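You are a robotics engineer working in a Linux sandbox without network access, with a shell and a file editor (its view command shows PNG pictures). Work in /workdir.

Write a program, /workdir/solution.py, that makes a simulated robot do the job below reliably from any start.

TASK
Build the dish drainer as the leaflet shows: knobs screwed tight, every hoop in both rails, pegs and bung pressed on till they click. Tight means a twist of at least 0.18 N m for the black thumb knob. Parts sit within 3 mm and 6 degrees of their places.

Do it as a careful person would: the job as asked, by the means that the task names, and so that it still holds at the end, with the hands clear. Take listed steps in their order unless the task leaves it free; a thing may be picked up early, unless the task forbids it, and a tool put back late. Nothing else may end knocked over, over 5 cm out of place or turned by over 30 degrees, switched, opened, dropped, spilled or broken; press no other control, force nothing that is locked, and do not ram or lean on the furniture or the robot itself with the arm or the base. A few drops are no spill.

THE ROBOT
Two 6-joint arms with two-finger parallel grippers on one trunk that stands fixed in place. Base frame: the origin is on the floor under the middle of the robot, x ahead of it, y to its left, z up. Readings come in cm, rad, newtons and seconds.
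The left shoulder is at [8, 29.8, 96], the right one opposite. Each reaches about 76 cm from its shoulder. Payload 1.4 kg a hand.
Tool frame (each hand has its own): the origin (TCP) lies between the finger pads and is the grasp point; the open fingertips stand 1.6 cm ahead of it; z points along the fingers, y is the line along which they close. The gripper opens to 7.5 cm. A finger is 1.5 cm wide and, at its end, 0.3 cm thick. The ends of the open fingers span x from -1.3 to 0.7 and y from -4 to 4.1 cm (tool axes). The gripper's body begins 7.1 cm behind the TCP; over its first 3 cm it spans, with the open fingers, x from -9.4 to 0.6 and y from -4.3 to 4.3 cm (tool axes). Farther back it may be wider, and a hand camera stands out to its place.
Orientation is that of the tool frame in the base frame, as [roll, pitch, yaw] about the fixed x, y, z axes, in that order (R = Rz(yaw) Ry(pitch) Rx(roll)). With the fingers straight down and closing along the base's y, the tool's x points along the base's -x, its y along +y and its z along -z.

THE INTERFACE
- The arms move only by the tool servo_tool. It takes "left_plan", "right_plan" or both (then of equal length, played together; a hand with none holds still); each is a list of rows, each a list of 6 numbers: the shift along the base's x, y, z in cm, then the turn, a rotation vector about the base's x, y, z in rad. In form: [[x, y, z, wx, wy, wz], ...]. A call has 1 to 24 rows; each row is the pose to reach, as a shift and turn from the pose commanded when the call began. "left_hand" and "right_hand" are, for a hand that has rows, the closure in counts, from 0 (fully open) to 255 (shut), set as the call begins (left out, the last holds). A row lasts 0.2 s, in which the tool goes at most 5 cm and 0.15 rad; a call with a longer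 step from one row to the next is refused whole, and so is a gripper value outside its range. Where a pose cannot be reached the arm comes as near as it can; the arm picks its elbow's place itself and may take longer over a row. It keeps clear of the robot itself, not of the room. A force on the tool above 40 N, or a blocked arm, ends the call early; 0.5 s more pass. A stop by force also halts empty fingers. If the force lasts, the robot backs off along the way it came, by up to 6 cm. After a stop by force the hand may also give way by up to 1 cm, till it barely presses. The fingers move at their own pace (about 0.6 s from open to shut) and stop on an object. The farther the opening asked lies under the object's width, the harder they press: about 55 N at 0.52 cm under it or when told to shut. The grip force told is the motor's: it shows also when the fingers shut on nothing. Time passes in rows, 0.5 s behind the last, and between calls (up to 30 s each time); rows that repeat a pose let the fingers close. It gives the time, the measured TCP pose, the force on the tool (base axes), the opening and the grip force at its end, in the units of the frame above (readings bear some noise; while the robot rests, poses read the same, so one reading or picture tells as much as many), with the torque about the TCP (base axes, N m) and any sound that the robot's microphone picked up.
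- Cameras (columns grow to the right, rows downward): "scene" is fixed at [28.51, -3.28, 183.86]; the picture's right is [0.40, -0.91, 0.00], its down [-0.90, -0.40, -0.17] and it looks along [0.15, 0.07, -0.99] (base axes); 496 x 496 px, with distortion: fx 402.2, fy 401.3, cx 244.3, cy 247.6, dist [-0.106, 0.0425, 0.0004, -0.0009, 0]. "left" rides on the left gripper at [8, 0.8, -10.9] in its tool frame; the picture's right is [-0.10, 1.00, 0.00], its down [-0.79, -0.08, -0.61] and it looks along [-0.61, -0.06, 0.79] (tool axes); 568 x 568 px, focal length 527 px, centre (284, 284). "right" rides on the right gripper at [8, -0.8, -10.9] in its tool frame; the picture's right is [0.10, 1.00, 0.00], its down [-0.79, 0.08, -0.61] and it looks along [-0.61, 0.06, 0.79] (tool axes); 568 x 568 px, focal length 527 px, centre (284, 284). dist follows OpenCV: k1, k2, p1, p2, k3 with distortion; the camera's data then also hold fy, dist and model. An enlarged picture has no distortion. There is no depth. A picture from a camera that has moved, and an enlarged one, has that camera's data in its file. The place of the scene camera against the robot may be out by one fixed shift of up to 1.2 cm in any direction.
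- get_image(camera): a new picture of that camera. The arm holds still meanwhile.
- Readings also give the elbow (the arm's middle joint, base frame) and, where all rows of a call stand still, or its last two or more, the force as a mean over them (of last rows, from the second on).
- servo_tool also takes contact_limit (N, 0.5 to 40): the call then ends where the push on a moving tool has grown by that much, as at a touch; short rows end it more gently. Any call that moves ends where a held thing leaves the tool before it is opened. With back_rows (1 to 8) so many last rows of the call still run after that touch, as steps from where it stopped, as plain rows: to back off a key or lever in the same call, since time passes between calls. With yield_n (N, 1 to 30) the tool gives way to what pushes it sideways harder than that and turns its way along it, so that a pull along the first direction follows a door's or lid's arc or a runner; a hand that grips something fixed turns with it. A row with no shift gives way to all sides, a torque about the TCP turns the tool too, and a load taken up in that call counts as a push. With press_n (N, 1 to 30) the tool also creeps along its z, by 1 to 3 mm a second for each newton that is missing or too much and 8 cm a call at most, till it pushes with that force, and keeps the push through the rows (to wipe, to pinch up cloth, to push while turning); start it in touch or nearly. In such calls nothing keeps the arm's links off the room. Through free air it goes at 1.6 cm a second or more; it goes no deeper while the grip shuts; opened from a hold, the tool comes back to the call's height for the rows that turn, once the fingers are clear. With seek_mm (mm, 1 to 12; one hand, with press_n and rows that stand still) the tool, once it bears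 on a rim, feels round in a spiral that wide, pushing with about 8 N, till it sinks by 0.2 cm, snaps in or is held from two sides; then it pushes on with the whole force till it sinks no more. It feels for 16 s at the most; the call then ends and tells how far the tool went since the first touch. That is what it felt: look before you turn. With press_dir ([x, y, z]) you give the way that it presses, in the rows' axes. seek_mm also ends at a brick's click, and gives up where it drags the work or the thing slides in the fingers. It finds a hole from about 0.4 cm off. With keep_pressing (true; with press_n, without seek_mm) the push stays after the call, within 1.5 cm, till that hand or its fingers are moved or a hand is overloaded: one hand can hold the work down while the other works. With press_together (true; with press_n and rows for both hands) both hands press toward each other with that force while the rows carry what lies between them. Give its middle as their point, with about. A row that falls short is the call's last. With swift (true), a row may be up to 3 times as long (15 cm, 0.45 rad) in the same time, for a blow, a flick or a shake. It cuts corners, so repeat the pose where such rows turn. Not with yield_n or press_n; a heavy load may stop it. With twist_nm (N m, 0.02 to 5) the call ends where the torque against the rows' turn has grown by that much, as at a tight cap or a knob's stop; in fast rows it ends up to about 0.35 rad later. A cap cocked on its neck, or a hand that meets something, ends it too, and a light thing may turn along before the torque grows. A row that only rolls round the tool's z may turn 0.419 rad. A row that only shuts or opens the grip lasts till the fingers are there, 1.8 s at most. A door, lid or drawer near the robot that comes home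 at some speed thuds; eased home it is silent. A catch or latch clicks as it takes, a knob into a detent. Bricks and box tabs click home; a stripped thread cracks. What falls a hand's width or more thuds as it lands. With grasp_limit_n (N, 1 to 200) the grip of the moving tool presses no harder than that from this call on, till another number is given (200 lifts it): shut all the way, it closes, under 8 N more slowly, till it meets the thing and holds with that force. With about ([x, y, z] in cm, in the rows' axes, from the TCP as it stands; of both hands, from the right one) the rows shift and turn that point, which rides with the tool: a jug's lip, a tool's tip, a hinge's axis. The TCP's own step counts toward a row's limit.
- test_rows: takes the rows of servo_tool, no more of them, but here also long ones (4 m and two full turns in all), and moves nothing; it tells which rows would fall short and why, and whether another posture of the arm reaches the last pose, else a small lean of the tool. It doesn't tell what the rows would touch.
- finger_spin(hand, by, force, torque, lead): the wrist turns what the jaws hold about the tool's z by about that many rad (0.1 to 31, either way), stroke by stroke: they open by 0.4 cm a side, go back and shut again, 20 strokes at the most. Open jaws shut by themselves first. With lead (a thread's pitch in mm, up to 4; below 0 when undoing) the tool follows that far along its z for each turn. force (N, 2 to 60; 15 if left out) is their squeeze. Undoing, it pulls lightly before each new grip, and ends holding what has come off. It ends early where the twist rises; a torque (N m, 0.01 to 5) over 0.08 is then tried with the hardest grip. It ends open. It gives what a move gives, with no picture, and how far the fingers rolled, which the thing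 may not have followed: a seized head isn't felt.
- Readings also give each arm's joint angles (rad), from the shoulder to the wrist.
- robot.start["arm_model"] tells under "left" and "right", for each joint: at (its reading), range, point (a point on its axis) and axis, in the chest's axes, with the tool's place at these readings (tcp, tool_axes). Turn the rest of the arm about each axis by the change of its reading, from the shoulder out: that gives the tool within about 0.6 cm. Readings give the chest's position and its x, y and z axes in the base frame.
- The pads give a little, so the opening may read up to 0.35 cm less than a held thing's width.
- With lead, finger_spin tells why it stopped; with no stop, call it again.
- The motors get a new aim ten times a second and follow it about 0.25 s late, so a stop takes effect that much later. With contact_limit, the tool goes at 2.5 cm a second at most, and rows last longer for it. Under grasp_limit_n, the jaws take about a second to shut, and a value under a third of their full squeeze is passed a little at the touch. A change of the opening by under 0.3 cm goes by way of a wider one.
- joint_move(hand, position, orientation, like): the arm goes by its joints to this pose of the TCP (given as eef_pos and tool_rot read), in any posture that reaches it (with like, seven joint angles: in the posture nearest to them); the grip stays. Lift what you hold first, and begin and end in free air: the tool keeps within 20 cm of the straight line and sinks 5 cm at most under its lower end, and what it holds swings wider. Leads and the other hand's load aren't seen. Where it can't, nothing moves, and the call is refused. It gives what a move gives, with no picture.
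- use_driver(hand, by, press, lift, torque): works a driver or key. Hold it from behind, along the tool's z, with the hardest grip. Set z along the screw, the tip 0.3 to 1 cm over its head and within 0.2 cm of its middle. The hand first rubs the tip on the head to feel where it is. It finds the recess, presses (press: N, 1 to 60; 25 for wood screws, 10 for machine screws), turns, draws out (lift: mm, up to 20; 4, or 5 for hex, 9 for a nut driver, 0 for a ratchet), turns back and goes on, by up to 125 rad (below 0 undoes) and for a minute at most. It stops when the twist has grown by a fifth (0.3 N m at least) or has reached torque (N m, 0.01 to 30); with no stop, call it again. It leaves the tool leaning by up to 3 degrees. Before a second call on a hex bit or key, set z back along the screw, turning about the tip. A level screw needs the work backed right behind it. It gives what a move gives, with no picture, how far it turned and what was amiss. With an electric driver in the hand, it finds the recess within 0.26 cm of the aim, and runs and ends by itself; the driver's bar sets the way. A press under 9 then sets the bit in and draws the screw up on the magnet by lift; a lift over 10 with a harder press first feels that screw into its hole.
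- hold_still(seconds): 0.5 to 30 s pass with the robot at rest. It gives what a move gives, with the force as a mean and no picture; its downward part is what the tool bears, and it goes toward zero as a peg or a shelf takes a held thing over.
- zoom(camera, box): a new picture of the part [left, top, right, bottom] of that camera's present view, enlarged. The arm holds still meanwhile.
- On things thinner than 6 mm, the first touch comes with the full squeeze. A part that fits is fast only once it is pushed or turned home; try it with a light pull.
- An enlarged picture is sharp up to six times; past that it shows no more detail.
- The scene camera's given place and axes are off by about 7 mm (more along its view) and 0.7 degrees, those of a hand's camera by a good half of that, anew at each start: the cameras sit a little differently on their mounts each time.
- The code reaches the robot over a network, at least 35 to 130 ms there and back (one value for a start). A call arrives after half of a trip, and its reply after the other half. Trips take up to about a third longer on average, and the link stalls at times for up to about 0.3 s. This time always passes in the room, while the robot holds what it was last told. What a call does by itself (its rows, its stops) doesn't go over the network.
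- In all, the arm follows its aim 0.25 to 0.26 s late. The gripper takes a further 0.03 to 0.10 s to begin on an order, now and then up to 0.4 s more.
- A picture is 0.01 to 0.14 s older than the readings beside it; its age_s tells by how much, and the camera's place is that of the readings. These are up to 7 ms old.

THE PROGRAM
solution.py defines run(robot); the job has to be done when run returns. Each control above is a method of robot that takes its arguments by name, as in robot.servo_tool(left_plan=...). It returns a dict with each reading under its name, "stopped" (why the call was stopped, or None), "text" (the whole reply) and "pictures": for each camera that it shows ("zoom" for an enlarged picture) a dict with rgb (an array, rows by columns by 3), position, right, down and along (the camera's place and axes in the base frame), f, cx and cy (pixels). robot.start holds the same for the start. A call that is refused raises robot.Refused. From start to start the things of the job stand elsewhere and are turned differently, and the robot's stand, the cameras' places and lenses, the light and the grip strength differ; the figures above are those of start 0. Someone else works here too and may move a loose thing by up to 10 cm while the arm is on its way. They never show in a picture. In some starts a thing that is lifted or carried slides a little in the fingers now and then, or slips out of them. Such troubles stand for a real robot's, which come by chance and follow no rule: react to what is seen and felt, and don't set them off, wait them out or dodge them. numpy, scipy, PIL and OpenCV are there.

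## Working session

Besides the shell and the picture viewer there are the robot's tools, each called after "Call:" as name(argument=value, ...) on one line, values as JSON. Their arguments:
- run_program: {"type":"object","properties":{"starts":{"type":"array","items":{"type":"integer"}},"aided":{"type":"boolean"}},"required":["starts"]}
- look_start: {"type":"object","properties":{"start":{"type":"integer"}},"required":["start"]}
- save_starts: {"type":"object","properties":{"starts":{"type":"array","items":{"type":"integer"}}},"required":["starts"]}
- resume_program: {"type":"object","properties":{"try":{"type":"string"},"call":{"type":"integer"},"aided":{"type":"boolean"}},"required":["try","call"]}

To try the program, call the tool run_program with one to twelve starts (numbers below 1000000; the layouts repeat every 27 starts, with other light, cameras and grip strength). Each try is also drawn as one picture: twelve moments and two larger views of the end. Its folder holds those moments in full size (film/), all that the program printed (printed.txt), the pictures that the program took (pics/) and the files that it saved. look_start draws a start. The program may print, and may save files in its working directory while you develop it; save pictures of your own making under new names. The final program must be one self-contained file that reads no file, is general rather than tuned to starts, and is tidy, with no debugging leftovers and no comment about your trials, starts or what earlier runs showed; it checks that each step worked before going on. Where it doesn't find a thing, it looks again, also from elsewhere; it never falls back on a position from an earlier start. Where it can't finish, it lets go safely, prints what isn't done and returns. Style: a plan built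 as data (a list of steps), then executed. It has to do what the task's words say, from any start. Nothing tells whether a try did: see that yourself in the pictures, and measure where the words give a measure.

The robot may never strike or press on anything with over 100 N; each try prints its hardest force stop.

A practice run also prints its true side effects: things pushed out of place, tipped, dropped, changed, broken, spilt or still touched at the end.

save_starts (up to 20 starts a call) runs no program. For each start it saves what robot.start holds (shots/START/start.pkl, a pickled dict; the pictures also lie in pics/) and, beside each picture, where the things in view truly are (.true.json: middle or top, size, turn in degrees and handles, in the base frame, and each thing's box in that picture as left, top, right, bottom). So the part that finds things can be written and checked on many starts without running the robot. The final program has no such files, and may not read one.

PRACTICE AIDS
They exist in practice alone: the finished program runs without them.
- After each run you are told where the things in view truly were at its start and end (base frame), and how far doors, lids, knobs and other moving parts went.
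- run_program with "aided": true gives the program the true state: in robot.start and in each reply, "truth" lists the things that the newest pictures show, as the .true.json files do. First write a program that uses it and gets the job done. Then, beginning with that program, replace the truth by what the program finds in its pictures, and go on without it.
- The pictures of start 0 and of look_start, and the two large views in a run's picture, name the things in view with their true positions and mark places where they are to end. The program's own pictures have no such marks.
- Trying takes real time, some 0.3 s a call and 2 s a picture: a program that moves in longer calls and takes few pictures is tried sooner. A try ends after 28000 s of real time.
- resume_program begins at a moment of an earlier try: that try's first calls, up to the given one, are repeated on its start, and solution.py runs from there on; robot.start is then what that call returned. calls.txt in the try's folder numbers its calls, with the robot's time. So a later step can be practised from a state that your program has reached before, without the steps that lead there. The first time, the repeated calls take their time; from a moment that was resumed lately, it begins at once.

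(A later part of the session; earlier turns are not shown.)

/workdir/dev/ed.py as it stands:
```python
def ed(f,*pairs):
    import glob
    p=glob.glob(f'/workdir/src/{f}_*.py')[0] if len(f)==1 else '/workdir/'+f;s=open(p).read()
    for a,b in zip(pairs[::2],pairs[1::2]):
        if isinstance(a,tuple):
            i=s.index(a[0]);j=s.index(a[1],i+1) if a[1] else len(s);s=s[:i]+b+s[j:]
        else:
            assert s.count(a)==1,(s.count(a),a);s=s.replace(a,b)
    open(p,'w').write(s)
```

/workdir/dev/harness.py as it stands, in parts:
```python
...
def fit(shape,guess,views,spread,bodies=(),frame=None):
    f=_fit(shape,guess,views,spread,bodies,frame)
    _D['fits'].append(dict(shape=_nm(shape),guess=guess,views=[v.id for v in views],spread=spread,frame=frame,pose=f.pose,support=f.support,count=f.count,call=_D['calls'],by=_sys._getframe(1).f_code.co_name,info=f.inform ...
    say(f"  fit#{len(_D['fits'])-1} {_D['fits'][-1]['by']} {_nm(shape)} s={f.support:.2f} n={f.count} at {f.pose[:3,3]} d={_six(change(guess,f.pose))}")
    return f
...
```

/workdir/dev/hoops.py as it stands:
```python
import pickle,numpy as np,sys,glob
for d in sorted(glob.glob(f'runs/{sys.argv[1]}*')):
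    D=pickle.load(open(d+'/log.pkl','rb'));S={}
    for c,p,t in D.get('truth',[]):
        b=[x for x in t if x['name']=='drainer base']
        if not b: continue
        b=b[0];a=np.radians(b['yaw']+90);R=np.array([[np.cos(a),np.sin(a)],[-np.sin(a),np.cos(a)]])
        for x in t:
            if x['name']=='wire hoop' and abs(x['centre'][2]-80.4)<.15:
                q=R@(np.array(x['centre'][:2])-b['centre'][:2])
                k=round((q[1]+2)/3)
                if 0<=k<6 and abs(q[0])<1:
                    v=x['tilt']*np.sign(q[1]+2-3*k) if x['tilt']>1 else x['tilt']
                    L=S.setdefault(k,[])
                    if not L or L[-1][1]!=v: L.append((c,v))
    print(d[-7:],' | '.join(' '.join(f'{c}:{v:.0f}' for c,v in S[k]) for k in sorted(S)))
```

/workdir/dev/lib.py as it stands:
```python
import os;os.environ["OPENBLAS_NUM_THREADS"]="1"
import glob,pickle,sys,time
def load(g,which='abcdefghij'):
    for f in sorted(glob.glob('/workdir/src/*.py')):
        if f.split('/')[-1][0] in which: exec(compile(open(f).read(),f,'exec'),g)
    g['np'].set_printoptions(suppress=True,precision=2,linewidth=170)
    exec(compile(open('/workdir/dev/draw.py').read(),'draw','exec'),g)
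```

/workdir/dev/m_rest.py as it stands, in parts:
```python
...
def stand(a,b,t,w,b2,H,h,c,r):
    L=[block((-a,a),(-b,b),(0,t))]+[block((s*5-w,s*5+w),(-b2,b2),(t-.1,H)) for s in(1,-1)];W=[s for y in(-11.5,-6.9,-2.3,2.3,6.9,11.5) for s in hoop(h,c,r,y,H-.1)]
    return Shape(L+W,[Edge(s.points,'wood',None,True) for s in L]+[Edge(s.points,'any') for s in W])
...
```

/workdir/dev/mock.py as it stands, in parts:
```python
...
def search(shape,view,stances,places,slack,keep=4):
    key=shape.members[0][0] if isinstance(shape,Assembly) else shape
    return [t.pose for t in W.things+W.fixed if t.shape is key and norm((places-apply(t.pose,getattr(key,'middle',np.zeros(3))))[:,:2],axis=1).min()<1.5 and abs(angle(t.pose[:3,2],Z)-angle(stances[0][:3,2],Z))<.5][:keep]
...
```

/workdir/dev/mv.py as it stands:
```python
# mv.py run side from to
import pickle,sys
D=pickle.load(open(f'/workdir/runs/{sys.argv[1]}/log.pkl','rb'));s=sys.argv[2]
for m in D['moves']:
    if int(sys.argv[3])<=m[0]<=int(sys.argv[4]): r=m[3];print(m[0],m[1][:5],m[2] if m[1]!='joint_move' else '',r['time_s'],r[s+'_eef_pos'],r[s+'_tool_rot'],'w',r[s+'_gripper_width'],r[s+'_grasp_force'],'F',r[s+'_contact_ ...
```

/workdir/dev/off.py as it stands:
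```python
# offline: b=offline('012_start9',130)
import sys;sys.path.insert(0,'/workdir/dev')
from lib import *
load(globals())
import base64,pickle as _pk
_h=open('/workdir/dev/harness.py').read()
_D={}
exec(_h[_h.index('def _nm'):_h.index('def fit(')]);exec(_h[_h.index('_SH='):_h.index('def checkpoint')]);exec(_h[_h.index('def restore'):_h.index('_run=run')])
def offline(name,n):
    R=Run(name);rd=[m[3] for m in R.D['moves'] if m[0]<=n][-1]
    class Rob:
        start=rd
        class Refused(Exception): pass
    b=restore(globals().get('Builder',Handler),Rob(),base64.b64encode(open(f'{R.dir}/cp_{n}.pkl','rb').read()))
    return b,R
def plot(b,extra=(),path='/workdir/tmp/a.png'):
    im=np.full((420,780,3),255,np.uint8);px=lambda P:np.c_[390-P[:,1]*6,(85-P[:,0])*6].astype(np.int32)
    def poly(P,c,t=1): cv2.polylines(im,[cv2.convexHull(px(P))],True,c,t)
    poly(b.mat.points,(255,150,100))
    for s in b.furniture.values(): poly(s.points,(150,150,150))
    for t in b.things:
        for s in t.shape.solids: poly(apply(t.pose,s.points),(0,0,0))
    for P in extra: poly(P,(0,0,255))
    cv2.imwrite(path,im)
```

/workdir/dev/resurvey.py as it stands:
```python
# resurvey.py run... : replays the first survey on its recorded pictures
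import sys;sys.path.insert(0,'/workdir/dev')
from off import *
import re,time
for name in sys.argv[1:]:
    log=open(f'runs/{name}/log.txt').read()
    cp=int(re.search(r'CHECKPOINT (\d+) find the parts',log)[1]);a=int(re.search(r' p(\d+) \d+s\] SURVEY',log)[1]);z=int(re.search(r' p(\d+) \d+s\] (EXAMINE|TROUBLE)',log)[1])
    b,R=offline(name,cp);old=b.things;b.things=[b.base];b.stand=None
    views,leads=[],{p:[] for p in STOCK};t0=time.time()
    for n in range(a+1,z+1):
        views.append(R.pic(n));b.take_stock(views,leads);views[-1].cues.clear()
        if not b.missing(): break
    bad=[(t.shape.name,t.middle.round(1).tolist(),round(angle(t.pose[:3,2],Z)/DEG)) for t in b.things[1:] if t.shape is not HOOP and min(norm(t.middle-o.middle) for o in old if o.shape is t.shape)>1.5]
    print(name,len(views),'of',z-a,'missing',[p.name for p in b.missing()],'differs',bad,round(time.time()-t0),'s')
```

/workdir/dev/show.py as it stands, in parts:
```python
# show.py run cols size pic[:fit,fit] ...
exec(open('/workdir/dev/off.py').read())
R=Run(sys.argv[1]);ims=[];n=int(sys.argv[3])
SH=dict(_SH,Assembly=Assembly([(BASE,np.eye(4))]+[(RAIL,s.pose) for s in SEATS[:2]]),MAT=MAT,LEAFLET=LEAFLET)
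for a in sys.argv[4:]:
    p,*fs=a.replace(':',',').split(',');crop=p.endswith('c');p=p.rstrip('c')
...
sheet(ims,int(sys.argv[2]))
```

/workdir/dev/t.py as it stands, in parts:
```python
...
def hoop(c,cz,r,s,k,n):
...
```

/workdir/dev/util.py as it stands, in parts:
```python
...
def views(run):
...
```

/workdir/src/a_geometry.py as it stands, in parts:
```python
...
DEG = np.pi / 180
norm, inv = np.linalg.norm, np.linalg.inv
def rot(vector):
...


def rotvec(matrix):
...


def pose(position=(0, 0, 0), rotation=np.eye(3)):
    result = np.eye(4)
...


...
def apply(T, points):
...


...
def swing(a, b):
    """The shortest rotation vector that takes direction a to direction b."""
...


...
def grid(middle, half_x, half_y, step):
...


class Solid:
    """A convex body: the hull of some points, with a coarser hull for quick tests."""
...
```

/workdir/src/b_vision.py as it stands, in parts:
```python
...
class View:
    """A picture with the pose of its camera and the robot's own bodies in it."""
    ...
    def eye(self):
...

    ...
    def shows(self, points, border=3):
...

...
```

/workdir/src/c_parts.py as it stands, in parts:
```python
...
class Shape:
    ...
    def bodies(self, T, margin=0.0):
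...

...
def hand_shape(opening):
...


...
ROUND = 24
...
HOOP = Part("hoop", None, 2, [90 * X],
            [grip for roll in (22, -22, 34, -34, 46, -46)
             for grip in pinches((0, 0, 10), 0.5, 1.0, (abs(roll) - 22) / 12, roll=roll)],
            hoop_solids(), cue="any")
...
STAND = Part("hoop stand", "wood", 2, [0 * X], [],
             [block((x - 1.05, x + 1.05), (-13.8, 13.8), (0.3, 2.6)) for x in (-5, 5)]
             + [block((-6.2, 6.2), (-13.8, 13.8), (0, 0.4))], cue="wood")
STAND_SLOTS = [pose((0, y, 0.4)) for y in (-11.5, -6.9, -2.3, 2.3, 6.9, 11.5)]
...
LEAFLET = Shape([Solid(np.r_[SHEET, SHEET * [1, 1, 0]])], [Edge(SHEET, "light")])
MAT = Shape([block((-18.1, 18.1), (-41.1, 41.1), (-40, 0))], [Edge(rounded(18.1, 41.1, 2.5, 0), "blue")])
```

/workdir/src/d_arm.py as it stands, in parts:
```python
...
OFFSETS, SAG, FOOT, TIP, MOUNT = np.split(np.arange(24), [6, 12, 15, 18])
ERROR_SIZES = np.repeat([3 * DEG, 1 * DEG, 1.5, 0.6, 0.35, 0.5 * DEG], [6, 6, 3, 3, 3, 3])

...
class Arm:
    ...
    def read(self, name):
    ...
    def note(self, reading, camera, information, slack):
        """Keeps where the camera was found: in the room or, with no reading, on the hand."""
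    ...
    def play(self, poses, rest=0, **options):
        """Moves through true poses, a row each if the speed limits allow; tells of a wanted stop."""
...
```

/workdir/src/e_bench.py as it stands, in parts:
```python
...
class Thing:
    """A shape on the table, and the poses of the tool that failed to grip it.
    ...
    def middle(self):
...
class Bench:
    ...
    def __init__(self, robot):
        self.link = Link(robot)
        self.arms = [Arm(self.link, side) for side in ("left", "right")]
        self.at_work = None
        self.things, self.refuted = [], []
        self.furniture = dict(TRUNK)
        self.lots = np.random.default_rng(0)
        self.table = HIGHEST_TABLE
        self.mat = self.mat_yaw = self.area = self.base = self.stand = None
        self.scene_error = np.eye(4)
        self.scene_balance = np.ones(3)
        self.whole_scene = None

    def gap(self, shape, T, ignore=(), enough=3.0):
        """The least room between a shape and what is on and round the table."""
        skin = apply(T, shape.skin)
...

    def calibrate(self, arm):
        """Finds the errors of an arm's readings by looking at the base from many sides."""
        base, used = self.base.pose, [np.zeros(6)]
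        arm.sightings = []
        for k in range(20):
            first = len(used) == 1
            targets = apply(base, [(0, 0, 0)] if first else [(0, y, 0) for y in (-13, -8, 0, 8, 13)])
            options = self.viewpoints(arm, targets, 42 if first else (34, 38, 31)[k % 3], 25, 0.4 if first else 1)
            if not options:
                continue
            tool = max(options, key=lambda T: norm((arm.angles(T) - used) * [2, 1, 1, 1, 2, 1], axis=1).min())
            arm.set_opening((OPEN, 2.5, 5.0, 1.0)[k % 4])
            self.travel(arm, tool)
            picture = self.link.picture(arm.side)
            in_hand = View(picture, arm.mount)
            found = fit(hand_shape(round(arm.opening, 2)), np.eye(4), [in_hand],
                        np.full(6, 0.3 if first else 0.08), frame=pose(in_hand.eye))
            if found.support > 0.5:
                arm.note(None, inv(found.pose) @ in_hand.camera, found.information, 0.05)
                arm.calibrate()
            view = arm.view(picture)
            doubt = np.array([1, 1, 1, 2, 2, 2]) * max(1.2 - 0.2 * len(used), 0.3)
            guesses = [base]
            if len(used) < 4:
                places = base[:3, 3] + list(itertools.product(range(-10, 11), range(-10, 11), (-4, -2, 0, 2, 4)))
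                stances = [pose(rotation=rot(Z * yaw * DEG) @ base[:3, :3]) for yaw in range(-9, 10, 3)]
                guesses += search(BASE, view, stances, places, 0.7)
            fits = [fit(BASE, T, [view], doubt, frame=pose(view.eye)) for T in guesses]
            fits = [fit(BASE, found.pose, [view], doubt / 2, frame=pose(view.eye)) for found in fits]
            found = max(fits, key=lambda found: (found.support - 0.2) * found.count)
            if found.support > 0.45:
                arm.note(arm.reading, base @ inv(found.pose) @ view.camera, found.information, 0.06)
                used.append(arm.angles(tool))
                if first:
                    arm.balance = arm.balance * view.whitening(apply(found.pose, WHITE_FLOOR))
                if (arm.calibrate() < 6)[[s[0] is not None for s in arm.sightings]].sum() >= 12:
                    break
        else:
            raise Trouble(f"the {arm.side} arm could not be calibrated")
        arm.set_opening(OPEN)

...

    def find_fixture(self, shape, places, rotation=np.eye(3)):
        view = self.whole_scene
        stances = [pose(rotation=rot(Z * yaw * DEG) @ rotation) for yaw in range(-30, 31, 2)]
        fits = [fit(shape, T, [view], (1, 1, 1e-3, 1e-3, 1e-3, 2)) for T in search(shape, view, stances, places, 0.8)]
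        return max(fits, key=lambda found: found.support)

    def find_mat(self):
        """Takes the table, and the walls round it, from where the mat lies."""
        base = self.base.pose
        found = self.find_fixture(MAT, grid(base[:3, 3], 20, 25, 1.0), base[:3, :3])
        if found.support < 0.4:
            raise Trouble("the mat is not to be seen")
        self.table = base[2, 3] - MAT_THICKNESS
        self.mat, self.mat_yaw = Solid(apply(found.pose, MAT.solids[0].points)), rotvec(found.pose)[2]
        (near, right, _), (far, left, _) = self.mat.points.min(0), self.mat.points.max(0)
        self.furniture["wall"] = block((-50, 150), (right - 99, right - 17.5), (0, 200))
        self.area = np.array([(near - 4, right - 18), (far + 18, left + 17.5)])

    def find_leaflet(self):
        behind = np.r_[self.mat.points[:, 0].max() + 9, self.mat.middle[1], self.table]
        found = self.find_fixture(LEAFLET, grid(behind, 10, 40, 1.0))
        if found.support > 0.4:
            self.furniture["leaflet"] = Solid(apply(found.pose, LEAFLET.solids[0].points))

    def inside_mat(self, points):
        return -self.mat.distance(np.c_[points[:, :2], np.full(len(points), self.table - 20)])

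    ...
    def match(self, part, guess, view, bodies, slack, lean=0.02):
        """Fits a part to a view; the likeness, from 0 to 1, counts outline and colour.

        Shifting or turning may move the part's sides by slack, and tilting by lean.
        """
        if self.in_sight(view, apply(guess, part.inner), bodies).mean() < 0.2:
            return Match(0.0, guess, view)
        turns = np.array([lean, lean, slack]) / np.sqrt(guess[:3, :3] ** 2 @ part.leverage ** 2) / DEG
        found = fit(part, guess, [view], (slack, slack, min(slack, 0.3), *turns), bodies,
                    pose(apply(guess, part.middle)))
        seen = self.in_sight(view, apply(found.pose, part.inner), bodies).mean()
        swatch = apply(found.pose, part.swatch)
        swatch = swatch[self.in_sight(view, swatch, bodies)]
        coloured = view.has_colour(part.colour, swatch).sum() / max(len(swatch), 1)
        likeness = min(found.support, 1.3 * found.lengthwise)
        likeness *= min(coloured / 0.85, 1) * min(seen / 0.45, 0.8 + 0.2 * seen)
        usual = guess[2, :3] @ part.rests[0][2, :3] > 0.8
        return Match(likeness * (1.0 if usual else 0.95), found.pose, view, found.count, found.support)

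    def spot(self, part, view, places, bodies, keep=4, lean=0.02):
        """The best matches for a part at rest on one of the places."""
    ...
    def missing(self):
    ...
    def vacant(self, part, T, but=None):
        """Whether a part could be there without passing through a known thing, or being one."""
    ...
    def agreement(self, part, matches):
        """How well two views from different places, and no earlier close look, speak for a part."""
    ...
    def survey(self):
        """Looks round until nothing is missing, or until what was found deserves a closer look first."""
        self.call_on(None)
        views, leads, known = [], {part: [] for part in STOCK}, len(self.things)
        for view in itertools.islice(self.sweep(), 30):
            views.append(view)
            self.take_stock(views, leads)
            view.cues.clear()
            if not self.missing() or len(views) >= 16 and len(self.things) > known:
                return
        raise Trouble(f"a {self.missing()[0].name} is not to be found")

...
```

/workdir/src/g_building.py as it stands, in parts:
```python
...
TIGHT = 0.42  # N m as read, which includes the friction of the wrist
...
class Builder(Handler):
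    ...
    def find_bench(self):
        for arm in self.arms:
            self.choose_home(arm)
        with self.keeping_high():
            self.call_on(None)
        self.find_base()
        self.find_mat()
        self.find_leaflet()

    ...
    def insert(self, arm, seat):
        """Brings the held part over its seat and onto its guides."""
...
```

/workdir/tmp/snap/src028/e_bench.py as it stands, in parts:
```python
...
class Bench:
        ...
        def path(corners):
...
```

```bash
cd /workdir && python dev/mv.py 037_start167 right 709 744 | cut -c1-220; awk '{n=substr($1,2)+0; if(n>=719&&n<=744)print}' runs/037_start167/log.txt | grep "fit#" | grep  "p179\|p182\|p183" | cut -c1-150 | head; python dev/show.py 037_start167 4 480 178 179 182 183
```

```text
709 servo {'right_hand': 255} 1450.9 [71.68, -25.84, 76.22] [-3.129, 0.861, 2.691] w 2.55 54.6 F [-12.8, -1.7, 3.2]  
710 servo {} 1452.7 [71.77, -25.83, 80.4] [-3.138, 0.868, 2.684] w 2.55 54.5 F [15.7, 2.5, -3.0]  
711 servo {} 1458.3 [31.15, -29.18, 100.14] [-3.104, 0.857, 2.15] w 2.55 55.3 F [2.6, 0.1, 1.9]  
712 servo {} 1461.5 [30.81, -29.37, 80.07] [-3.114, 0.867, 2.129] w 2.55 55.0 F [-1.1, 1.0, 2.6]  
714 servo {} 1464.2 [30.53, -29.54, 76.96] [-3.095, 0.878, 2.15] w 2.55 55.2 F [-5.8, 2.5, 14.8]  
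715 servo {'right_hand': 129} 1466.7 [30.57, -29.51, 77.04] [-3.094, 0.881, 2.152] w 3.67 0.0 F [-0.8, 1.2, 0.0]  
716 servo {} 1469.3 [30.87, -29.61, 81.33] [-3.121, 0.883, 2.123] w 3.67 0.0 F [0.2, 1.1, -4.5]  
717 servo {'right_hand': 0} 1470.9 [30.86, -29.59, 81.32] [-3.119, 0.883, 2.126] w 7.47 0.2 F [0.6, 0.6, -0.8]  
718 servo {} 1473.4 [28.62, -23.32, 82.48] [3.073, 0.516, 1.768] w 7.47 0.1 F [1.2, -0.3, -4.3]  
720 servo {'right_hand': 95} 1475.0 [28.66, -23.3, 82.52] [3.072, 0.512, 1.763] w 4.66 0.1 F [0.5, 0.3, -3.6]  
721 servo {} 1480.7 [25.79, -27.88, 101.9] [-2.881, -0.026, -2.796] w 4.66 0.1 F [-1.7, 0.0, -1.5]  
722 servo {} 1486.0 [30.66, -30.2, 81.22] [3.128, -0.046, -1.342] w 4.66 0.0 F [-0.6, 1.4, 3.0]  
723 servo {} 1486.8 [30.67, -30.2, 81.22] [3.128, -0.046, -1.342] w 4.66 0.2 F [0.2, 0.7, 3.4]  
725 servo {} 1490.9 [30.04, -30.37, 78.76] [3.117, -0.091, -1.662] w 4.61 0.3 F [-1.9, 0.0, -0.4]  STOP
726 joint  1491.7 [30.02, -30.37, 78.81] [3.117, -0.087, -1.663] w 4.5 0.1 F [-3.7, 0.1, 2.0]  
727 servo {} 1493.3 [30.23, -30.39, 81.08] [3.121, -0.087, -1.665] w 4.5 0.0 F [-0.4, 0.1, -3.9]  
728 servo {} 1494.9 [30.3, -30.32, 83.44] [3.121, -0.087, -1.663] w 4.5 0.1 F [3.1, 0.3, -3.2]  
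729 servo {} 1496.3 [30.45, -30.27, 85.79] [3.128, -0.085, -1.663] w 4.5 0.1 F [0.4, 0.2, -3.8]  
730 servo {} 1497.9 [30.62, -30.25, 88.3] [3.129, -0.084, -1.663] w 4.5 0.0 F [4.5, 0.7, -0.2]  
731 servo {'right_hand': 0} 1499.5 [30.59, -30.25, 88.3] [3.131, -0.084, -1.663] w 7.49 0.1 F [-1.0, -0.2, -0.4]  
732 servo {} 1502.9 [46.15, -34.01, 91.0] [3.124, 0.443, -1.595] w 7.49 0.0 F [-1.4, 0.5, 0.9]  
734 servo {} 1508.5 [28.94, -37.31, 81.75] [2.801, 0.391, -2.217] w 7.49 0.0 F [1.2, -0.7, 1.9]  
736 servo {'right_hand': 95} 1510.2 [28.95, -37.29, 81.73] [2.801, 0.391, -2.217] w 4.68 0.0 F [-3.0, 1.3, 0.4]  
737 servo {} 1514.5 [30.37, -30.2, 81.25] [3.122, -0.026, -1.297] w 4.68 0.1 F [1.7, -0.2, 2.7]  
739 servo {} 1518.1 [30.71, -29.98, 76.94] [3.119, -0.026, -1.337] w 4.68 0.1 F [-2.5, -0.2, 2.6]  
741 servo {} 1519.4 [30.71, -30.01, 76.62] [3.123, -0.026, -1.29] w 4.68 0.0 F [-0.6, -0.2, 3.1]  
742 servo {'right_hand': 255} 1520.6 [30.82, -29.99, 76.57] [3.122, -0.032, -1.285] w 2.6 54.9 F [-3.1, -0.4, 1.4]  
743 servo {} 1522.4 [31.05, -29.96, 81.03] [3.131, -0.031, -1.288] w 2.6 55.3 F [0.7, 0.2, -4.0]  
744 servo {} 1525.3 [39.11, -12.13, 83.38] [3.129, -0.025, -0.569] w 2.6 54.5 F [1.1, 0.9, 1.7]  
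[724 p179 1487s]   fit#2228 match knob s=0.67 n=52 at [ 29.91 -30.22  74.29] d=[  0.02  -0.03  -0.24   0.02  -0.   -18.65]
[738 p182 1514s]   fit#2244 match knob s=0.60 n=52 at [ 29.94 -30.21  74.39] d=[ 0.26  0.36 -0.23 -0.13  0.11 -3.27]
[740 p183 1518s]   fit#2245 match knob s=0.56 n=62 at [ 29.96 -30.18  74.37] d=[ 0.02  0.03 -0.02 -0.13 -0.15  3.71]
[740 p183 1518s]   fit#2246 match knob s=0.59 n=61 at [ 29.95 -30.16  74.34] d=[ 0.01  0.05 -0.05 -0.   -0.15 26.96]
[740 p183 1518s]   fit#2247 match knob s=0.56 n=61 at [ 29.96 -30.16  74.34] d=[ 0.   -0.   -0.   -0.06 -0.12  3.95]
```

View /workdir/tmp/a.png

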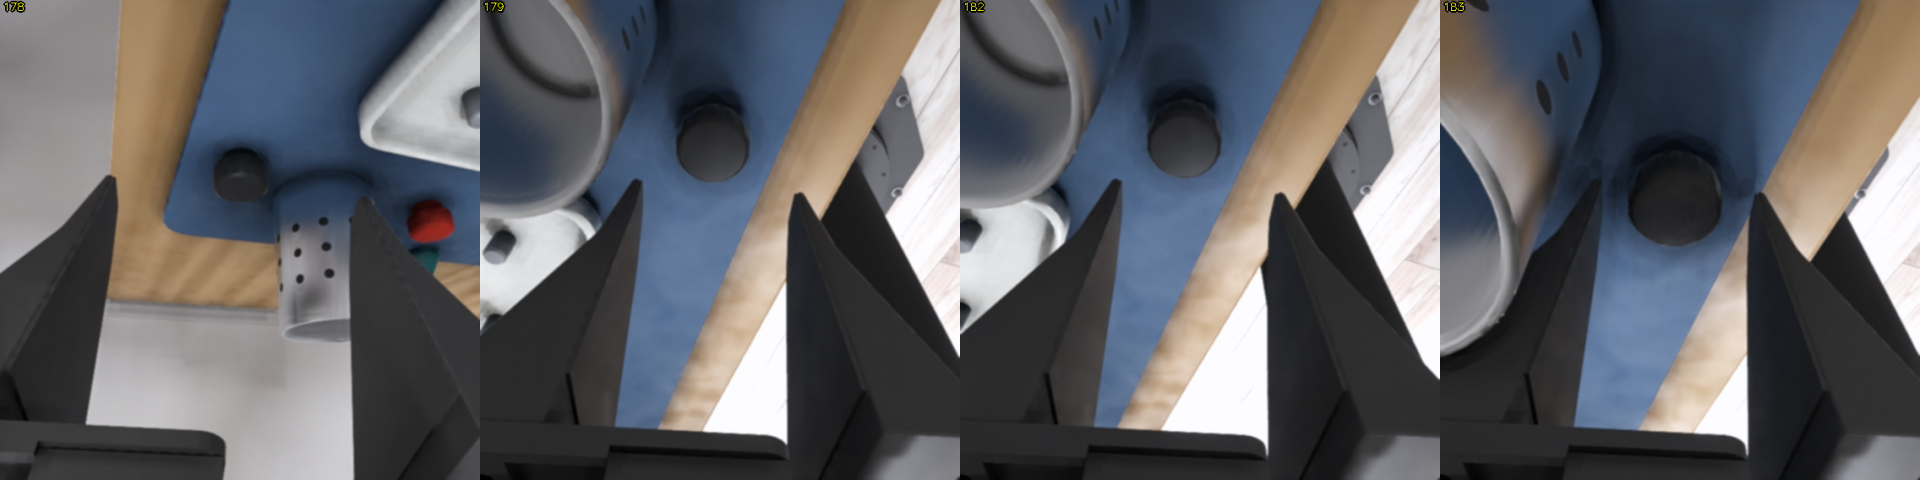

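```bash
cd /workdir && sed -n '/^class Part/,/^def /p' src/c_parts.py; grep -n "def swing" -A8 src/a_geometry.py; grep -h "fit#" runs/03[4-7]_*/log.txt | grep "match \(knob\|cup\|peg\|bung\)" | sed 's/.*d=\[\(.*\)\]/\1/' | awk '{v=$6<0?-$6:$6; n++; if(v>5)a++; if(v>10)b++; if(v>20)c++} END{print n,a,b,c}'
```

```text
class Part(Shape):
    """A loose thing. It stands along z as it is mounted, and looks the same in so many turns.

    rests are the rotation vectors, in degrees, by which it can lie on a table, and
    leans those from which it settles into the nearest rest when it is let go.
    It shows its colour all over, or else at the points of the swatch.
    """

    def __init__(self, name, colour, turns, rests, grips, solids, edges=(), cue=None, leans=(), swatch=None):
        super().__init__(solids, edges, cue)
        self.name, self.colour, self.turns = name, colour, turns
        self.grips = [grip for grip in grips
                      if hand_shape(round(grip.width + 0.4, 1)).distance(apply(inv(grip.tool), self.skin), 1.0) > 0.08]
        self.points = np.vstack([solid.points for solid in solids])
        self.middle = (self.points.min(0) + self.points.max(0)) / 2
        self.inner = np.vstack([0.75 * s.skin(s.radius / 3) + 0.25 * s.middle for s in solids])
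        self.swatch = self.inner if swatch is None else swatch
        self.usual_likeness = {None: 0.55, "steel": 0.55, "wood": 0.62}.get(colour, 0.8)
        arms = self.inner - self.middle
        self.leverage = np.array([norm(np.cross(arms, axis), axis=1).mean() for axis in (X, Y, Z)])
        self.rests = [self.standing(rot(np.multiply(rest, DEG))) for rest in rests]
        self.leans = [rot(lean * DEG) for lean in leans]
        self.ups = np.array([each[2, :3] for rest in self.rests for each in self.alike(rest)])

    def standing(self, rotation):
        """The pose with this rotation that lies on z = 0, its middle over the origin."""
        return pose([*-(rotation @ self.middle)[:2], -(self.points @ rotation[2]).min()], rotation)

    def settled(self, T):
        """The pose in which the part comes to rest when it is let go on level ground."""
        up = self.ups[np.argmax(self.ups @ T[2, :3])]
        ground = [*apply(T, self.middle)[:2], apply(T, self.points)[:, 2].min()]
        return pose(ground) @ self.standing(rot(swing(T[:3, :3] @ up, Z)) @ T[:3, :3])

    def releases(self, rest):
        """The rotations in which the part can be let go so that it comes to a rest."""
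        return [rest[:3, :3]] + [lean for lean in self.leans
                                 if np.isclose(self.settled(pose(rotation=lean))[2, 2], rest[2, 2], atol=1e-3)]

    def alike(self, T, most=ROUND):
        """Poses in which the part looks as it does in the given one."""
        count = min(self.turns, most)
        return [T @ turn(Z * 2 * np.pi * k / count) for k in range(count)]

    def stances(self, rest, step):
        """A way of lying, turned in steps that move its ends by about step."""
        turns = self.turns if abs(rest[2, 2]) > 0.99 else 1
        extent = norm(apply(rest, self.points)[:, :2], axis=1).max()
        count = 1 if turns == ROUND else int(2 * np.pi * extent / step / turns) + 1
        return [turn(Z * 2 * np.pi * k / count / turns) @ rest for k in range(count)]


def wire(a, b, radius):
69:def swing(a, b):
70-    """The shortest rotation vector that takes direction a to direction b."""
71-    axis = np.cross(a, b)
72-    if norm(axis) < 1e-9:
73-        axis = np.cross(a, X if abs(a[0]) < 0.9 else Y)
74-    return unit(axis) * angle(a, b)
75-
76-
77-def change(start, end):
63949 11615 3652 467
```

```bash
cd /workdir && cat > tmp/e1.py <<'E'
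import sys;sys.path.insert(0,'/workdir/dev')
from ed import ed
ed('e',
'''                    pose(apply(guess, part.middle)))
        seen = self''','''                    pose(apply(guess, part.middle)))
        if part.turns == ROUND:
            unspun = rot(swing(guess[:3, 2], found.pose[:3, 2])) @ guess[:3, :3]
            found = found._replace(pose=pose(found.pose[:3, 3], unspun))
        seen = self''',
('''    def calibrate(self, arm):''','''        base, used'''),
'''    def find_fingers(self, arm, picture):
        """Notes where the camera sits on the hand, from how it sees the fingers; tells whether they were seen."""
        view, hand = View(picture, arm.mount), hand_shape(round(arm.opening, 2))
        guesses = [np.eye(4)] + [
            fit(hand, pose(along * view.camera[:3, 2]), [view], np.full(6, 0.35), frame=pose(view.eye)).pose
            for along in (0, -0.8, 0.8, -1.6, 1.6)]
        found = max((fit(hand, guess, [view], np.full(6, 0.12), frame=pose(view.eye)) for guess in guesses),
                    key=lambda found: found.support - norm(rotvec(found.pose)) / (10 * DEG))
        if found.support > 0.65:
            arm.note(None, inv(found.pose) @ view.camera, found.information, 0.05)
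            arm.calibrate()
        return found.support > 0.65

    def calibrate(self, arm):
        """Finds the errors of an arm's readings by looking at the base from many sides."""
''',
'''        base, used = self.base.pose, [np.zeros(6)]
''','''        base, used, fingers_seen = self.base.pose, [np.zeros(6)], 0
''',
('''            in_hand = View(picture''','''            view = arm.view(picture)'''),
'''            fingers_seen += self.find_fingers(arm, picture)
''',
'''.sum() >= 12:''','''.sum() >= 12 and fingers_seen > 5:''',
('''    def find_fixture''','''    def find_mat'''),
'''    def find_fixture(self, shape, view, places, rotation=np.eye(3), height_doubt=1e-3):
        stances = [pose(rotation=rot(Z * yaw * DEG) @ rotation) for yaw in range(-30, 31, 2)]
        return max((fit(shape, T, [view], (1, 1, height_doubt, 1e-3, 1e-3, 2))
                    for T in search(shape, view, stances, places, 0.8, 30)),
                   key=lambda found: (found.support - 0.3) * found.count)

''',
'''self.find_fixture(MAT, grid''','''self.find_fixture(MAT, self.whole_scene, grid''',
('''    def find_leaflet''','''    def inside_mat'''),
'''    def find_leaflet(self, view):
        """Until the leaflet is found, it is taken to fill all the room behind the base."""
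        behind = np.r_[self.mat.points[:, 0].max() + 9, self.mat.middle[1], self.table]
        if not self.leaflet_found and view.shows(behind):
            found = self.find_fixture(LEAFLET, view, grid(behind, 10, 40, 1.0), height_doubt=0.3)
            if found.support > 0.6 and found.count > 40:
                self.furniture["leaflet"], self.leaflet_found = Solid(apply(found.pose, LEAFLET.solids[0].points)), True

''',
'''        self.whole_scene = None

''','''        self.whole_scene = None
        self.leaflet_found = False

''',
'''            views.append(view)
''','''            views.append(view)
            self.find_leaflet(view)
''')
ed('g','self.find_leaflet()','self.find_leaflet(self.whole_scene)')
ed('d','0.6, 0.35, 0.5 * DEG','0.6, 0.45, 0.5 * DEG')
E
python tmp/e1.py; cat > tmp/m6.py <<'E'
import sys;sys.path.insert(0,'/workdir/dev')
from off import *
import re,time
for name in sys.argv[1:]:
    log=open(f'runs/{name}/log.txt').read()
    cp=int(re.search(r'CHECKPOINT (\d+)',log)[1]);a=int(re.search(r' p(\d+) \d+s\] SURVEY',log)[1]);z=int(re.search(r' p(\d+) \d+s\] (EXAMINE|TROUBLE)',log)[1])
    b,R=offline(name,cp);b.things=[b.base];b.stand=None
    places = grid(np.r_[b.area.mean(0), b.table], *np.ptp(b.area, axis=0) / 2, 0.5)
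    out=[]
    for n in range(a+1,z+1):
        v=R.pic(n)
        ms=[m for m in b.spot(STAND,v,places,b.bodies(),5,.2) if m.likeness>.5]
        for m in sorted(ms,key=lambda m:-m.likeness)[:1]:
            bod=b.bodies()+STAND.bodies(m.pose,.1)
            h=[b.match(HOOP,m.pose@s,v,bod,.3,.3).likeness for s in STAND_SLOTS]
            out.append(f"{'R' if m.pose[1,3]>10 else 'F'}{m.likeness:.2f}/{np.sort(h)[-3]:.2f}")
    print(name,' '.join(out))
E
python tmp/m6.py 037_start164 037_start52 037_start78 036_start25 036_start17 036_start20 036_start22 035_start143 035_start144 037_start171 037_start177 037_start51
```

```text
037_start164 F0.66/0.03 F0.64/0.00 R0.89/0.66 R0.79/0.66 F0.60/0.03 F0.60/0.05 R0.75/0.66 R0.78/0.67 R0.68/0.66 R0.64/0.61
037_start52 R0.80/0.72 R0.82/0.72 R0.82/0.69 R0.82/0.71 R0.75/0.67 F0.68/0.05 R0.65/0.65 R0.84/0.64
037_start78 F0.58/0.04 F0.56/0.03 R0.82/0.70 R0.90/0.71 R0.79/0.75 R0.90/0.72 R0.76/0.63 F0.68/0.00 R0.67/0.62 F0.59/0.08 R0.59/0.64
036_start25 F0.56/0.01 F0.63/0.02 R0.74/0.76 R0.86/0.75 R0.76/0.78 R0.86/0.76 F0.60/0.00 R0.74/0.64 R0.76/0.65 R0.69/0.00
036_start17 R0.89/0.71 R0.83/0.75 F0.61/0.21 R0.83/0.68 R0.85/0.75 R0.77/0.61 R0.74/0.66
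036_start20 R0.79/0.65 R0.83/0.62 F0.59/0.23 R0.76/0.64 R0.83/0.64 R0.85/0.71 R0.72/0.51
036_start22 R0.80/0.65 R0.72/0.69 F0.66/0.23 R0.78/0.63 R0.73/0.71 R0.67/0.57 F0.58/0.05 F0.78/0.00 R0.78/0.55 F0.65/0.00 R0.79/0.64
035_start143 F0.64/0.05 R0.86/0.69 R0.82/0.61 F0.63/0.05 F0.53/0.27 R0.87/0.70 R0.79/0.66 R0.59/0.63 R0.62/0.54 F0.66/0.28 R0.65/0.00
035_start144 R0.89/0.61 R0.77/0.61 R0.75/0.64 R0.79/0.60 F0.66/0.00 R0.66/0.20 R0.76/0.62 F0.55/0.00
037_start171 R0.87/0.62 R0.81/0.72 F0.73/0.26 R0.53/0.27 R0.80/0.72 R0.75/0.72 F0.54/0.19 R0.59/0.34
037_start177 R0.70/0.49 R0.81/0.59 R0.72/0.18 R0.77/0.56 R0.66/0.60 R0.54/0.47 R0.76/0.65 R0.71/0.00 F0.54/0.03
037_start51 R0.78/0.65 R0.71/0.65 F0.57/0.25 R0.73/0.65 R0.80/0.64 R0.74/0.61 R0.68/0.00
```

```bash
cd /workdir && cat > tmp/e2.py <<'E'
import sys;sys.path.insert(0,'/workdir/dev')
from ed import ed
ed('e',
'''    def take_stock(self, views, leads):''','''    def bears_hoops(self, stand):
        """Whether a match for the hoop stand shows hoops in it, as the grain of the table does not."""
        bodies = self.bodies() + STAND.bodies(stand.pose, 0.1)
        hoops = [self.match(HOOP, stand.pose @ slot, stand.view, bodies, 0.3, 0.3) for slot in STAND_SLOTS]
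        return sum(hoop.likeness > 0.42 for hoop in hoops) >= 3

    def take_stock(self, views, leads):''',
('''                if self.agreement(part, matches) > bar and part''','''    def sweep'''),
'''                if self.agreement(part, matches) < bar or part not in self.missing() or not self.vacant(part, T):
                    continue
                if part is not STAND:
                    self.things.append(Thing(part, T))
                elif any(map(self.bears_hoops, sorted(matches)[-4:])):
                    self.stand = Thing(STAND, T)
                    self.things += [self.stand] + [Thing(HOOP, T @ slot) for slot in STAND_SLOTS]

''')
E
python tmp/e2.py; grep -n "def restore" -A22 dev/harness.py; (python dev/resurvey.py 037_start164 037_start177 &  python dev/resurvey.py 036_start22 037_start78; wait)
```

```text
93:def restore(cls,robot,data):
94-    import base64;c=_pk.loads(base64.b64decode(data));now=robot.start;st=c['start']
95-    for p in st['pictures'].values(): p['rgb']=np.zeros(p['rgb'],np.uint8)
96-    class R:
97-        start=st
98-        def __getattr__(s,n): return getattr(robot,n)
99-    b=cls(R());b.link.readings=now;b.__dict__.update(c['s']);b.things=[];_D['calls']=c['calls']
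100-    if 'left_eef_pos' not in now: b.link.call('hold_still',seconds=.5)
101-    for a,d in zip(b.arms,c['arms']): a.__dict__.update(d)
102-    for d in c['things']: t=Thing(None,None);t.sure=True;t.__dict__.update(d,shape=_SH[d['shape']]);b.things.append(t)
103-    b.mat_yaw=b.mat_yaw or 0.;b.base=b.things[0];b.stand=b.all_of(STAND)[0];b.furniture={k:Solid(v) for k,v in c['furn'].items()};b.mat=Solid(c['mat']);f,ce,sh,cam=c['whole']
104-    b.whole_scene=View(dict(rgb=np.zeros(sh,np.uint8),f=f,cx=ce[0]+.5,cy=ce[1]+.5),cam)
105-    return b
106-_run=run
107-def run(robot):
108-    global _T0;t=_T0=_time.time()
109-    try: _run(robot)
110-    except Exception: _tb.print_exc(file=_sys.stdout)
111-    finally: print('calls',_D['calls'],'pics',_D['pics'],'sim',_D['t'],'real',round(_time.time()-t),'cpu',round(_time.process_time()));_dump()
112-_seating=Builder.seating
113-def _se(self,*a):
114-    r=_seating(self,*a)
115-    if _sys._getframe(1).f_code.co_name=='straighten': say('   held lean',r is not None and round(r[3]/DEG,1))
037_start164 14 of 14 missing [] differs [('hoop stand', [55.7, 33.5, 76.2], 2)] 38 s
037_start177 14 of 14 missing [] differs [] 30 s
036_start22 16 of 16 missing ['peg', 'knob'] differs [] 33 s
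037_start78 16 of 16 missing ['bung', 'knob'] differs [] 45 s
```

```bash
cd /workdir && cat exp/x20.py; python tmp/lean.py 037 | tail -40; python dev/hoops.py 037 | tail -14
```

```text
_ins=Builder.install
def _i(self,arm,seat):
    thing=arm.held;_ins(self,arm,seat)
    if seat.part is HOOP and round(seat.pose[1,3]) in (-2,4,10,13):
        o=self.inspect(thing,seat,arm.look());say('FORCED')
        o=self.straighten(thing,seat,o,.5*DEG)
        for past in (.8,1.2,.8,1.5):
            if abs(o[3])>UPRIGHT: o=self.straighten(thing,seat,o,past*DEG)
Builder.install=_i
164 
165 | 0.2/0/0.10 0.2/0/0.10 -1.6/2/-0.10 | 0.5/1/0.10 | 0.4/1/0.10 0.4/1/0.10 -2.7/2/-0.10 0.6/1/0.20 | 0.8/1/0.20 | -0.2/1/0.10 -0.1/1/0.10 0.4/1/0.20 | 0.4/1/0.20 0.4/1/0.20 -3.7/3/-0.20 2.7/4/0.30 -2.1/1/-0.10
167 | 0.6/1/0.10 0.6/1/0.10 -1.2/2/-0.10 | 0.4/1/0.10 | -1.2/0/0.00 -1.1/0/0.00 1.4/2/0.20 | 0.3/1/0.11 | 0.5/1/0.11 0.7/1/0.11 -1.5/1/-0.09 | 0.1/1/0.11 0.3/1/0.11 -1.2/1/-0.09
171 | 0.2/0/0.10 0.2/0/0.10 -0.4/1/0.00 | 1.0/1/0.10 | 1.6/2/0.20 1.6/2/0.20 -2.6/2/-0.10 1.0/1/0.20 | 0.2/1/0.10 | 2.1/3/0.30 2.2/3/0.30 -1.2/1/0.00 | 1.1/1/0.20 1.3/1/0.20 -2.2/2/-0.10
173 | -0.1/0/-0.00 -0.0/0/-0.00 0.9/1/-0.00 | 0.4/0/0.10 | 0.9/2/0.10 1.0/2/0.10 -3.7/3/-0.29 0.6/1/0.20 | 1.5/2/0.21 | 0.8/2/0.21 1.0/2/0.21 -2.6/2/-0.08 0.6/1/0.22 | 0.5/1/0.12 0.5/1/0.12 -4.0/4/-0.18 0.9/2/0.22
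175 
177 | 0.6/1/0.09 0.6/1/0.09 -3.5/4/-0.31 0.8/1/0.09 | 0.1/0/-0.00 | 0.1/1/0.00 0.2/1/0.00 -3.0/3/-0.20 0.8/1/0.10 | 0.2/1/0.01 | 1.4/2/0.12 1.5/2/0.12 -3.1/3/-0.28 0.3/1/0.02 | 1.0/2/0.12 1.1/2/0.12 -2.2/2/-0.18
178 | 0.5/1/0.10 0.4/1/0.10 -0.4/1/-0.10 | 0.8/1/0.10 | 0.4/1/0.10 0.5/1/0.10 -3.3/3/-0.20 0.3/1/0.10 | 0.3/1/0.00 | 2.5/4/0.30 -1.4/1/-0.10 -1.3/1/-0.10 0.2/1/0.10 | 0.6/1/0.10 0.7/1/0.10 -3.0/3/-0.20 0.5/1/0.10
t51 | 1.9/2/0.20 1.9/2/0.20 -1.5/1/-0.10 | 0.4/1/0.10 | 0.1/1/0.10 0.2/1/0.10 -2.9/2/-0.20 0.7/1/0.10 | 0.2/1/0.10 | 1.4/2/0.20 1.5/2/0.20 -3.3/2/-0.20 0.8/2/0.10 | -2.5/2/-0.20 0.4/1/0.10 0.6/1/0.10 -3.9/3/-0.30 0.8/2/0.10
t52 
t78 | 0.8/1/0.10 0.8/1/0.10 -1.1/1/-0.10 | 0.7/1/0.10 | -0.1/0/0.00 -0.1/0/0.00 0.3/1/0.10 | 0.5/1/0.10 | 0.3/1/0.10 0.3/1/0.10 -1.5/1/-0.10 | 1.1/2/0.20 1.2/2/0.20 -2.2/2/-0.10
t79 | -2.9/3/-0.21 1.3/1/0.09 1.1/1/0.09 -0.8/1/-0.11 | -2.5/2/-0.19 0.6/1/0.10 | 0.7/1/0.01 0.7/1/0.01 -1.0/0/-0.09 | 0.5/1/0.02 | 0.8/1/0.13 0.9/1/0.13 -1.2/1/-0.08 | 0.7/1/0.04 0.7/1/0.04 -1.1/1/-0.16
tart164 
tart165 888:1 891:0 900:1 903:-2 | 924:1 | 948:1 965:-2 973:0 979:1 | 1004:1 1162:2 | 1028:1 1040:0 1044:1 1214:2 | 1070:0 1073:1 1082:0 1084:1 1087:-3 1095:0 1097:1 1102:4 1110:1
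tart167 867:1 884:-2 | 914:1 | 936:1 942:0 953:1 955:0 957:1 960:2 1136:3 | 982:1 | 1006:1 1018:0 1023:1 | 1044:1 1056:0 1058:1
tart171 881:1 884:0 901:1 | 930:1 1218:2 | 954:2 963:1 966:-2 974:1 1218:2 | 1009:1 | 1030:1 1033:3 1042:1 | 1069:1 1084:-2
tart173 806:1 809:0 822:1 | 853:0 889:1 | 874:1 877:2 886:1 889:-3 897:1 899:0 901:1 | 926:1 929:2 1114:3 | 951:1 957:2 966:1 969:-2 977:0 981:1 1200:2 | 1010:1 1025:-4 1033:1 1035:0 1039:2
tart175 
tart177 742:1 754:-4 762:0 766:1 | 792:1 795:0 | 817:1 832:-3 840:1 844:0 846:1 | 870:1 | 895:1 898:2 907:0 909:1 912:-3 920:0 926:1 | 951:1 954:2 963:0 965:1 968:-2
tart178 873:1 | 917:1 | 938:1 953:-3 961:0 963:1 965:0 973:1 | 995:1 | 1021:0 1025:4 1033:0 1035:1 1049:0 1055:1 | 1080:1 1095:-3 1103:1 1105:-2 1107:0 1111:1
start51 821:1 824:2 833:0 835:1 913:-2 | 862:1 | 884:1 899:-2 907:1 909:0 913:1 1061:2 | 942:1 | 964:1 967:2 976:0 978:1 981:-2 989:0 991:1 995:2 | 1019:-2 1030:1 1032:0 1034:1 1049:-3 1057:0 1061:1 1063:2
start52 
start78 942:1 951:0 953:1 | 980:1 | 1002:1 1005:0 1020:1 | 1045:1 | 1072:1 | 1107:1 1110:2 1119:1 1121:-2
start79 793:1 797:-3 807:1 826:0 828:1 873:-2 | 863:-2 871:0 873:1 875:0 879:1 | 907:1 918:0 1071:1 | 946:1 | 967:1 979:2 981:0 983:1 | 1010:1 1019:0 1021:1
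```

```bash
cd /workdir && cat > tmp/e3.py <<'E'
import sys;sys.path.insert(0,'/workdir/dev')
from ed import ed
ed('g','''            arm.play([tool], rest=2)
            if arm.read("torque")[2] > TIGHT:
                return True
''','''            if not arm.gripping:
                break
            arm.play([tool], rest=2)
            if arm.read("torque")[2] > TIGHT:
                return True
''','for tries in range(5):\n            try','for tries in range(8):\n            try')
E
python tmp/e3.py; cat build.py; sed -n 1,92p dev/harness.py | cut -c1-220
```

```text
import glob,sys
s=''.join(open(f).read() for f in sorted(glob.glob('/workdir/src/*.py')))
if sys.argv[1:]!=['final']:
    import base64
    s+=''.join('\n'+(f'STATE={base64.b64encode(open(f,"rb").read())}' if f.endswith('.pkl') else open(f).read()) for f in sys.argv[1:])+open('/workdir/dev/harness.py').read()
open('/workdir/solution.py','w').write(s.rstrip()+'\n');compile(s,'s','exec')

# ================= DEV HARNESS
import pickle as _pk, sys as _sys, time as _time, traceback as _tb
np.set_printoptions(suppress=True,precision=2,linewidth=200)
_D=dict(views=[],fits=[],calls=0,pics=0,log=open('log.txt','w'),moves=[],t=0)
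def say(*a): print(f"[{_D['calls']} p{_D['pics']-1} {_D['t']:.0f}s]",*a,file=_D['log'],flush=True)
def _six(v): return np.asarray(v)*[1,1,1,57.3,57.3,57.3]
_call=Link.call
class _Over(Exception): pass
_T0=_time.time()
def _c(self,name,**k):
    if _time.time()-_T0>globals().get('LIMIT',5000): raise _Over()
    try: r=_call(self,name,**k)
    except Trouble as e: say('REFUSED',e);raise
    if name=='joint_move' and (r['time_s']-_D['t']>1.6 or norm(np.subtract(k['position'],r[k['hand']+'_eef_pos']))>.25): say('JM',r['time_s']-_D['t'],np.subtract(r[k['hand']+'_eef_pos'],k['position']))
    _D['calls']+=1;_D['t']=r.get('time_s',_D['t'])
    for p in r.get('pictures',{}).values(): p['n']=_D['pics'];p['cam']=k.get('camera');_D['pics']+=1
    if r.get('truth') and r.get('pictures'): _D.setdefault('truth',[]).append((_D['calls'],_D['pics']-1,r['truth']))
    L=[l for l in r['text'].split('\n') if l and not l.startswith(('left_','right_','chest','time_s','stops so far')) and 'allow a turn' not in l]
    if r['stopped'] or L and name not in('get_image','zoom'): say('REPLY',name,bool(r['stopped']),L)
    if 'left_eef_pos' in r: _D['moves'].append((_D['calls'],name,{a:b for a,b in k.items() if 'plan' not in a},{a:b for a,b in r.items() if a not in('pictures','text','truth')}))
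    return r
Link.call=_c
_vinit=View.__init__
def _v(self,picture,camera,hidden_by=(),balance=1.):
    _vinit(self,picture,camera,hidden_by,balance);self.id=len(_D['views'])
    if 'n' not in picture: return
    _D['views'].append(dict({a:b for a,b in picture.items() if a!='rgb'},camera=camera,balance=balance,hidden=[(s.points if len(s.points)<60 else s.points[::3],T,m) for s,T,m in hidden_by]))
View.__init__=_v
_fit=fit
def _nm(shape): return getattr(shape,'name',None) or next((k for k,v in globals().items() if v is shape),type(shape).__name__)
def fit(shape,guess,views,spread,bodies=(),frame=None):
    f=_fit(shape,guess,views,spread,bodies,frame)
    _D['fits'].append(dict(shape=_nm(shape),guess=guess,views=[v.id for v in views],spread=spread,frame=frame,pose=f.pose,support=f.support,count=f.count,call=_D['calls'],by=_sys._getframe(1).f_code.co_name,info=f.inform
    say(f"  fit#{len(_D['fits'])-1} {_D['fits'][-1]['by']} {_nm(shape)} s={f.support:.2f} n={f.count} at {f.pose[:3,3]} d={_six(change(guess,f.pose))}")
    return f
def _dump(): _pk.dump({k:_D[k] for k in _D if k!='log'},open('log.pkl','wb'))
def _fmt(a):
    if isinstance(a,Thing): return f"{_nm(a.shape)}@{a.pose[:3,3]} T{angle(a.pose[:3,2],Z)/DEG:.0f}"
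    if isinstance(a,Arm): return a.side
    if isinstance(a,View): return f"v{a.id}"
    if isinstance(a,np.ndarray): return str(a[:3,3]) if a.shape==(4,4) else str(a) if a.size<7 else ''
    if isinstance(a,Move): return f"move({a.arm.side} c={a.cost:.1f} g={a.grip.cost:.2f} z0={(a.start@a.approach.tool)[:3,2]} to {a.end[:3,3]} x1={(a.end@a.grip.tool)[:3,0]})"
    if isinstance(a,(str,int,float)): return f"{a:.2f}" if isinstance(a,float) else str(a)
    return getattr(a,'name','')
def _wrap(cls,n):
    f=getattr(cls,n)
    def g(self,*a,**k):
        say(n.upper(),*map(_fmt,a))
        try: r=f(self,*a,**k)
        except Trouble as e:
            if not hasattr(e,'said'): e.said=1;say('TROUBLE in',n,e)
            raise
        if isinstance(r,np.ndarray): say('  ->',_six(r))
        elif isinstance(r,(float,bool,np.bool_)) and not(n=='examine' and r): say('  ->',_fmt(r) or r)
        return r
    setattr(cls,n,g)
for _n in 'survey examine grasp put_down let_go set_aside pull_base check_place recover inspect tighten stow regrip snap'.split(): _wrap(Builder,_n)
def _around(n):
    f=getattr(Builder,n)
    def g(self,arm,seat,*a,**k):
        if n=='enter': say('   ready',self.standoff(arm,seat).ravel())
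        r=f(self,arm,seat,*a,**k)
        say('  ',n,r if n=='enter' else '',self.standoff(arm,seat).ravel(),'hold',_six(change(inv(arm.grip.tool),arm.hold)),'F',arm.read('contact_force'),arm.read('torque')[2],self.link.heard);return r
    setattr(Builder,n,g)
for _n in('sight','enter'): _around(_n)
_aud=Builder.audit
def _au(self,view,*but):
    was={t:t.sure for t in self.things};r=_aud(self,view,*but)
    for t in was:
        if was[t]!=t.sure: say('AUDIT','sure' if t.sure else 'GONE',_fmt(t))
    return r
Builder.audit=_au
_att=Builder.attempt
def _a(self,step):
    say('=====',step.name);r=_att(self,step)
    if self.all_of(STAND) and not globals().get('MOCK'): checkpoint(self,step.name);_dump()
    elif not r and self.all_of(STAND): checkpoint(self);__import__('os').rename(f"cp_{_D['calls']}.pkl",'end.pkl')
    return r
Builder.attempt=_a
_play=Arm.play
def _p(self,*a,**k):
    r=_play(self,*a,**k)
    if _sys._getframe(1).f_code.co_name in('tighten','screw'): say('   turn',k,r,'M',self.read('torque'),'F',self.read('contact_force'),'lag',_six(change(self.order,self.reading))[5].round(1),'j6',self.read('joint angles
    return r
Arm.play=_p
_SH={_nm(s):s for s in [BASE,HOOP,*STOCK]}
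def checkpoint(b,name=''):
    s={k:v for k,v in b.__dict__.items() if k not in('refuted','at_work','link','arms','things','base','stand','furniture','mat','whole_scene')}
    w=b.whole_scene;th=lambda t:dict(t.__dict__,shape=_nm(t.shape))
    st={k:v for k,v in b.link.robot.start.items() if k!='pictures'};st['pictures']={c:dict(p,rgb=p['rgb'].shape) for c,p in b.link.robot.start['pictures'].items()}
    _pk.dump(dict(s=s,start=st,arms=[{k:v for k,v in a.__dict__.items() if k in('order','given_mount','errors','balance','waiting_yaw')} for a in b.arms],things=[th(t) for t in b.things],furn={k:v.points for k,v in b.fur
```

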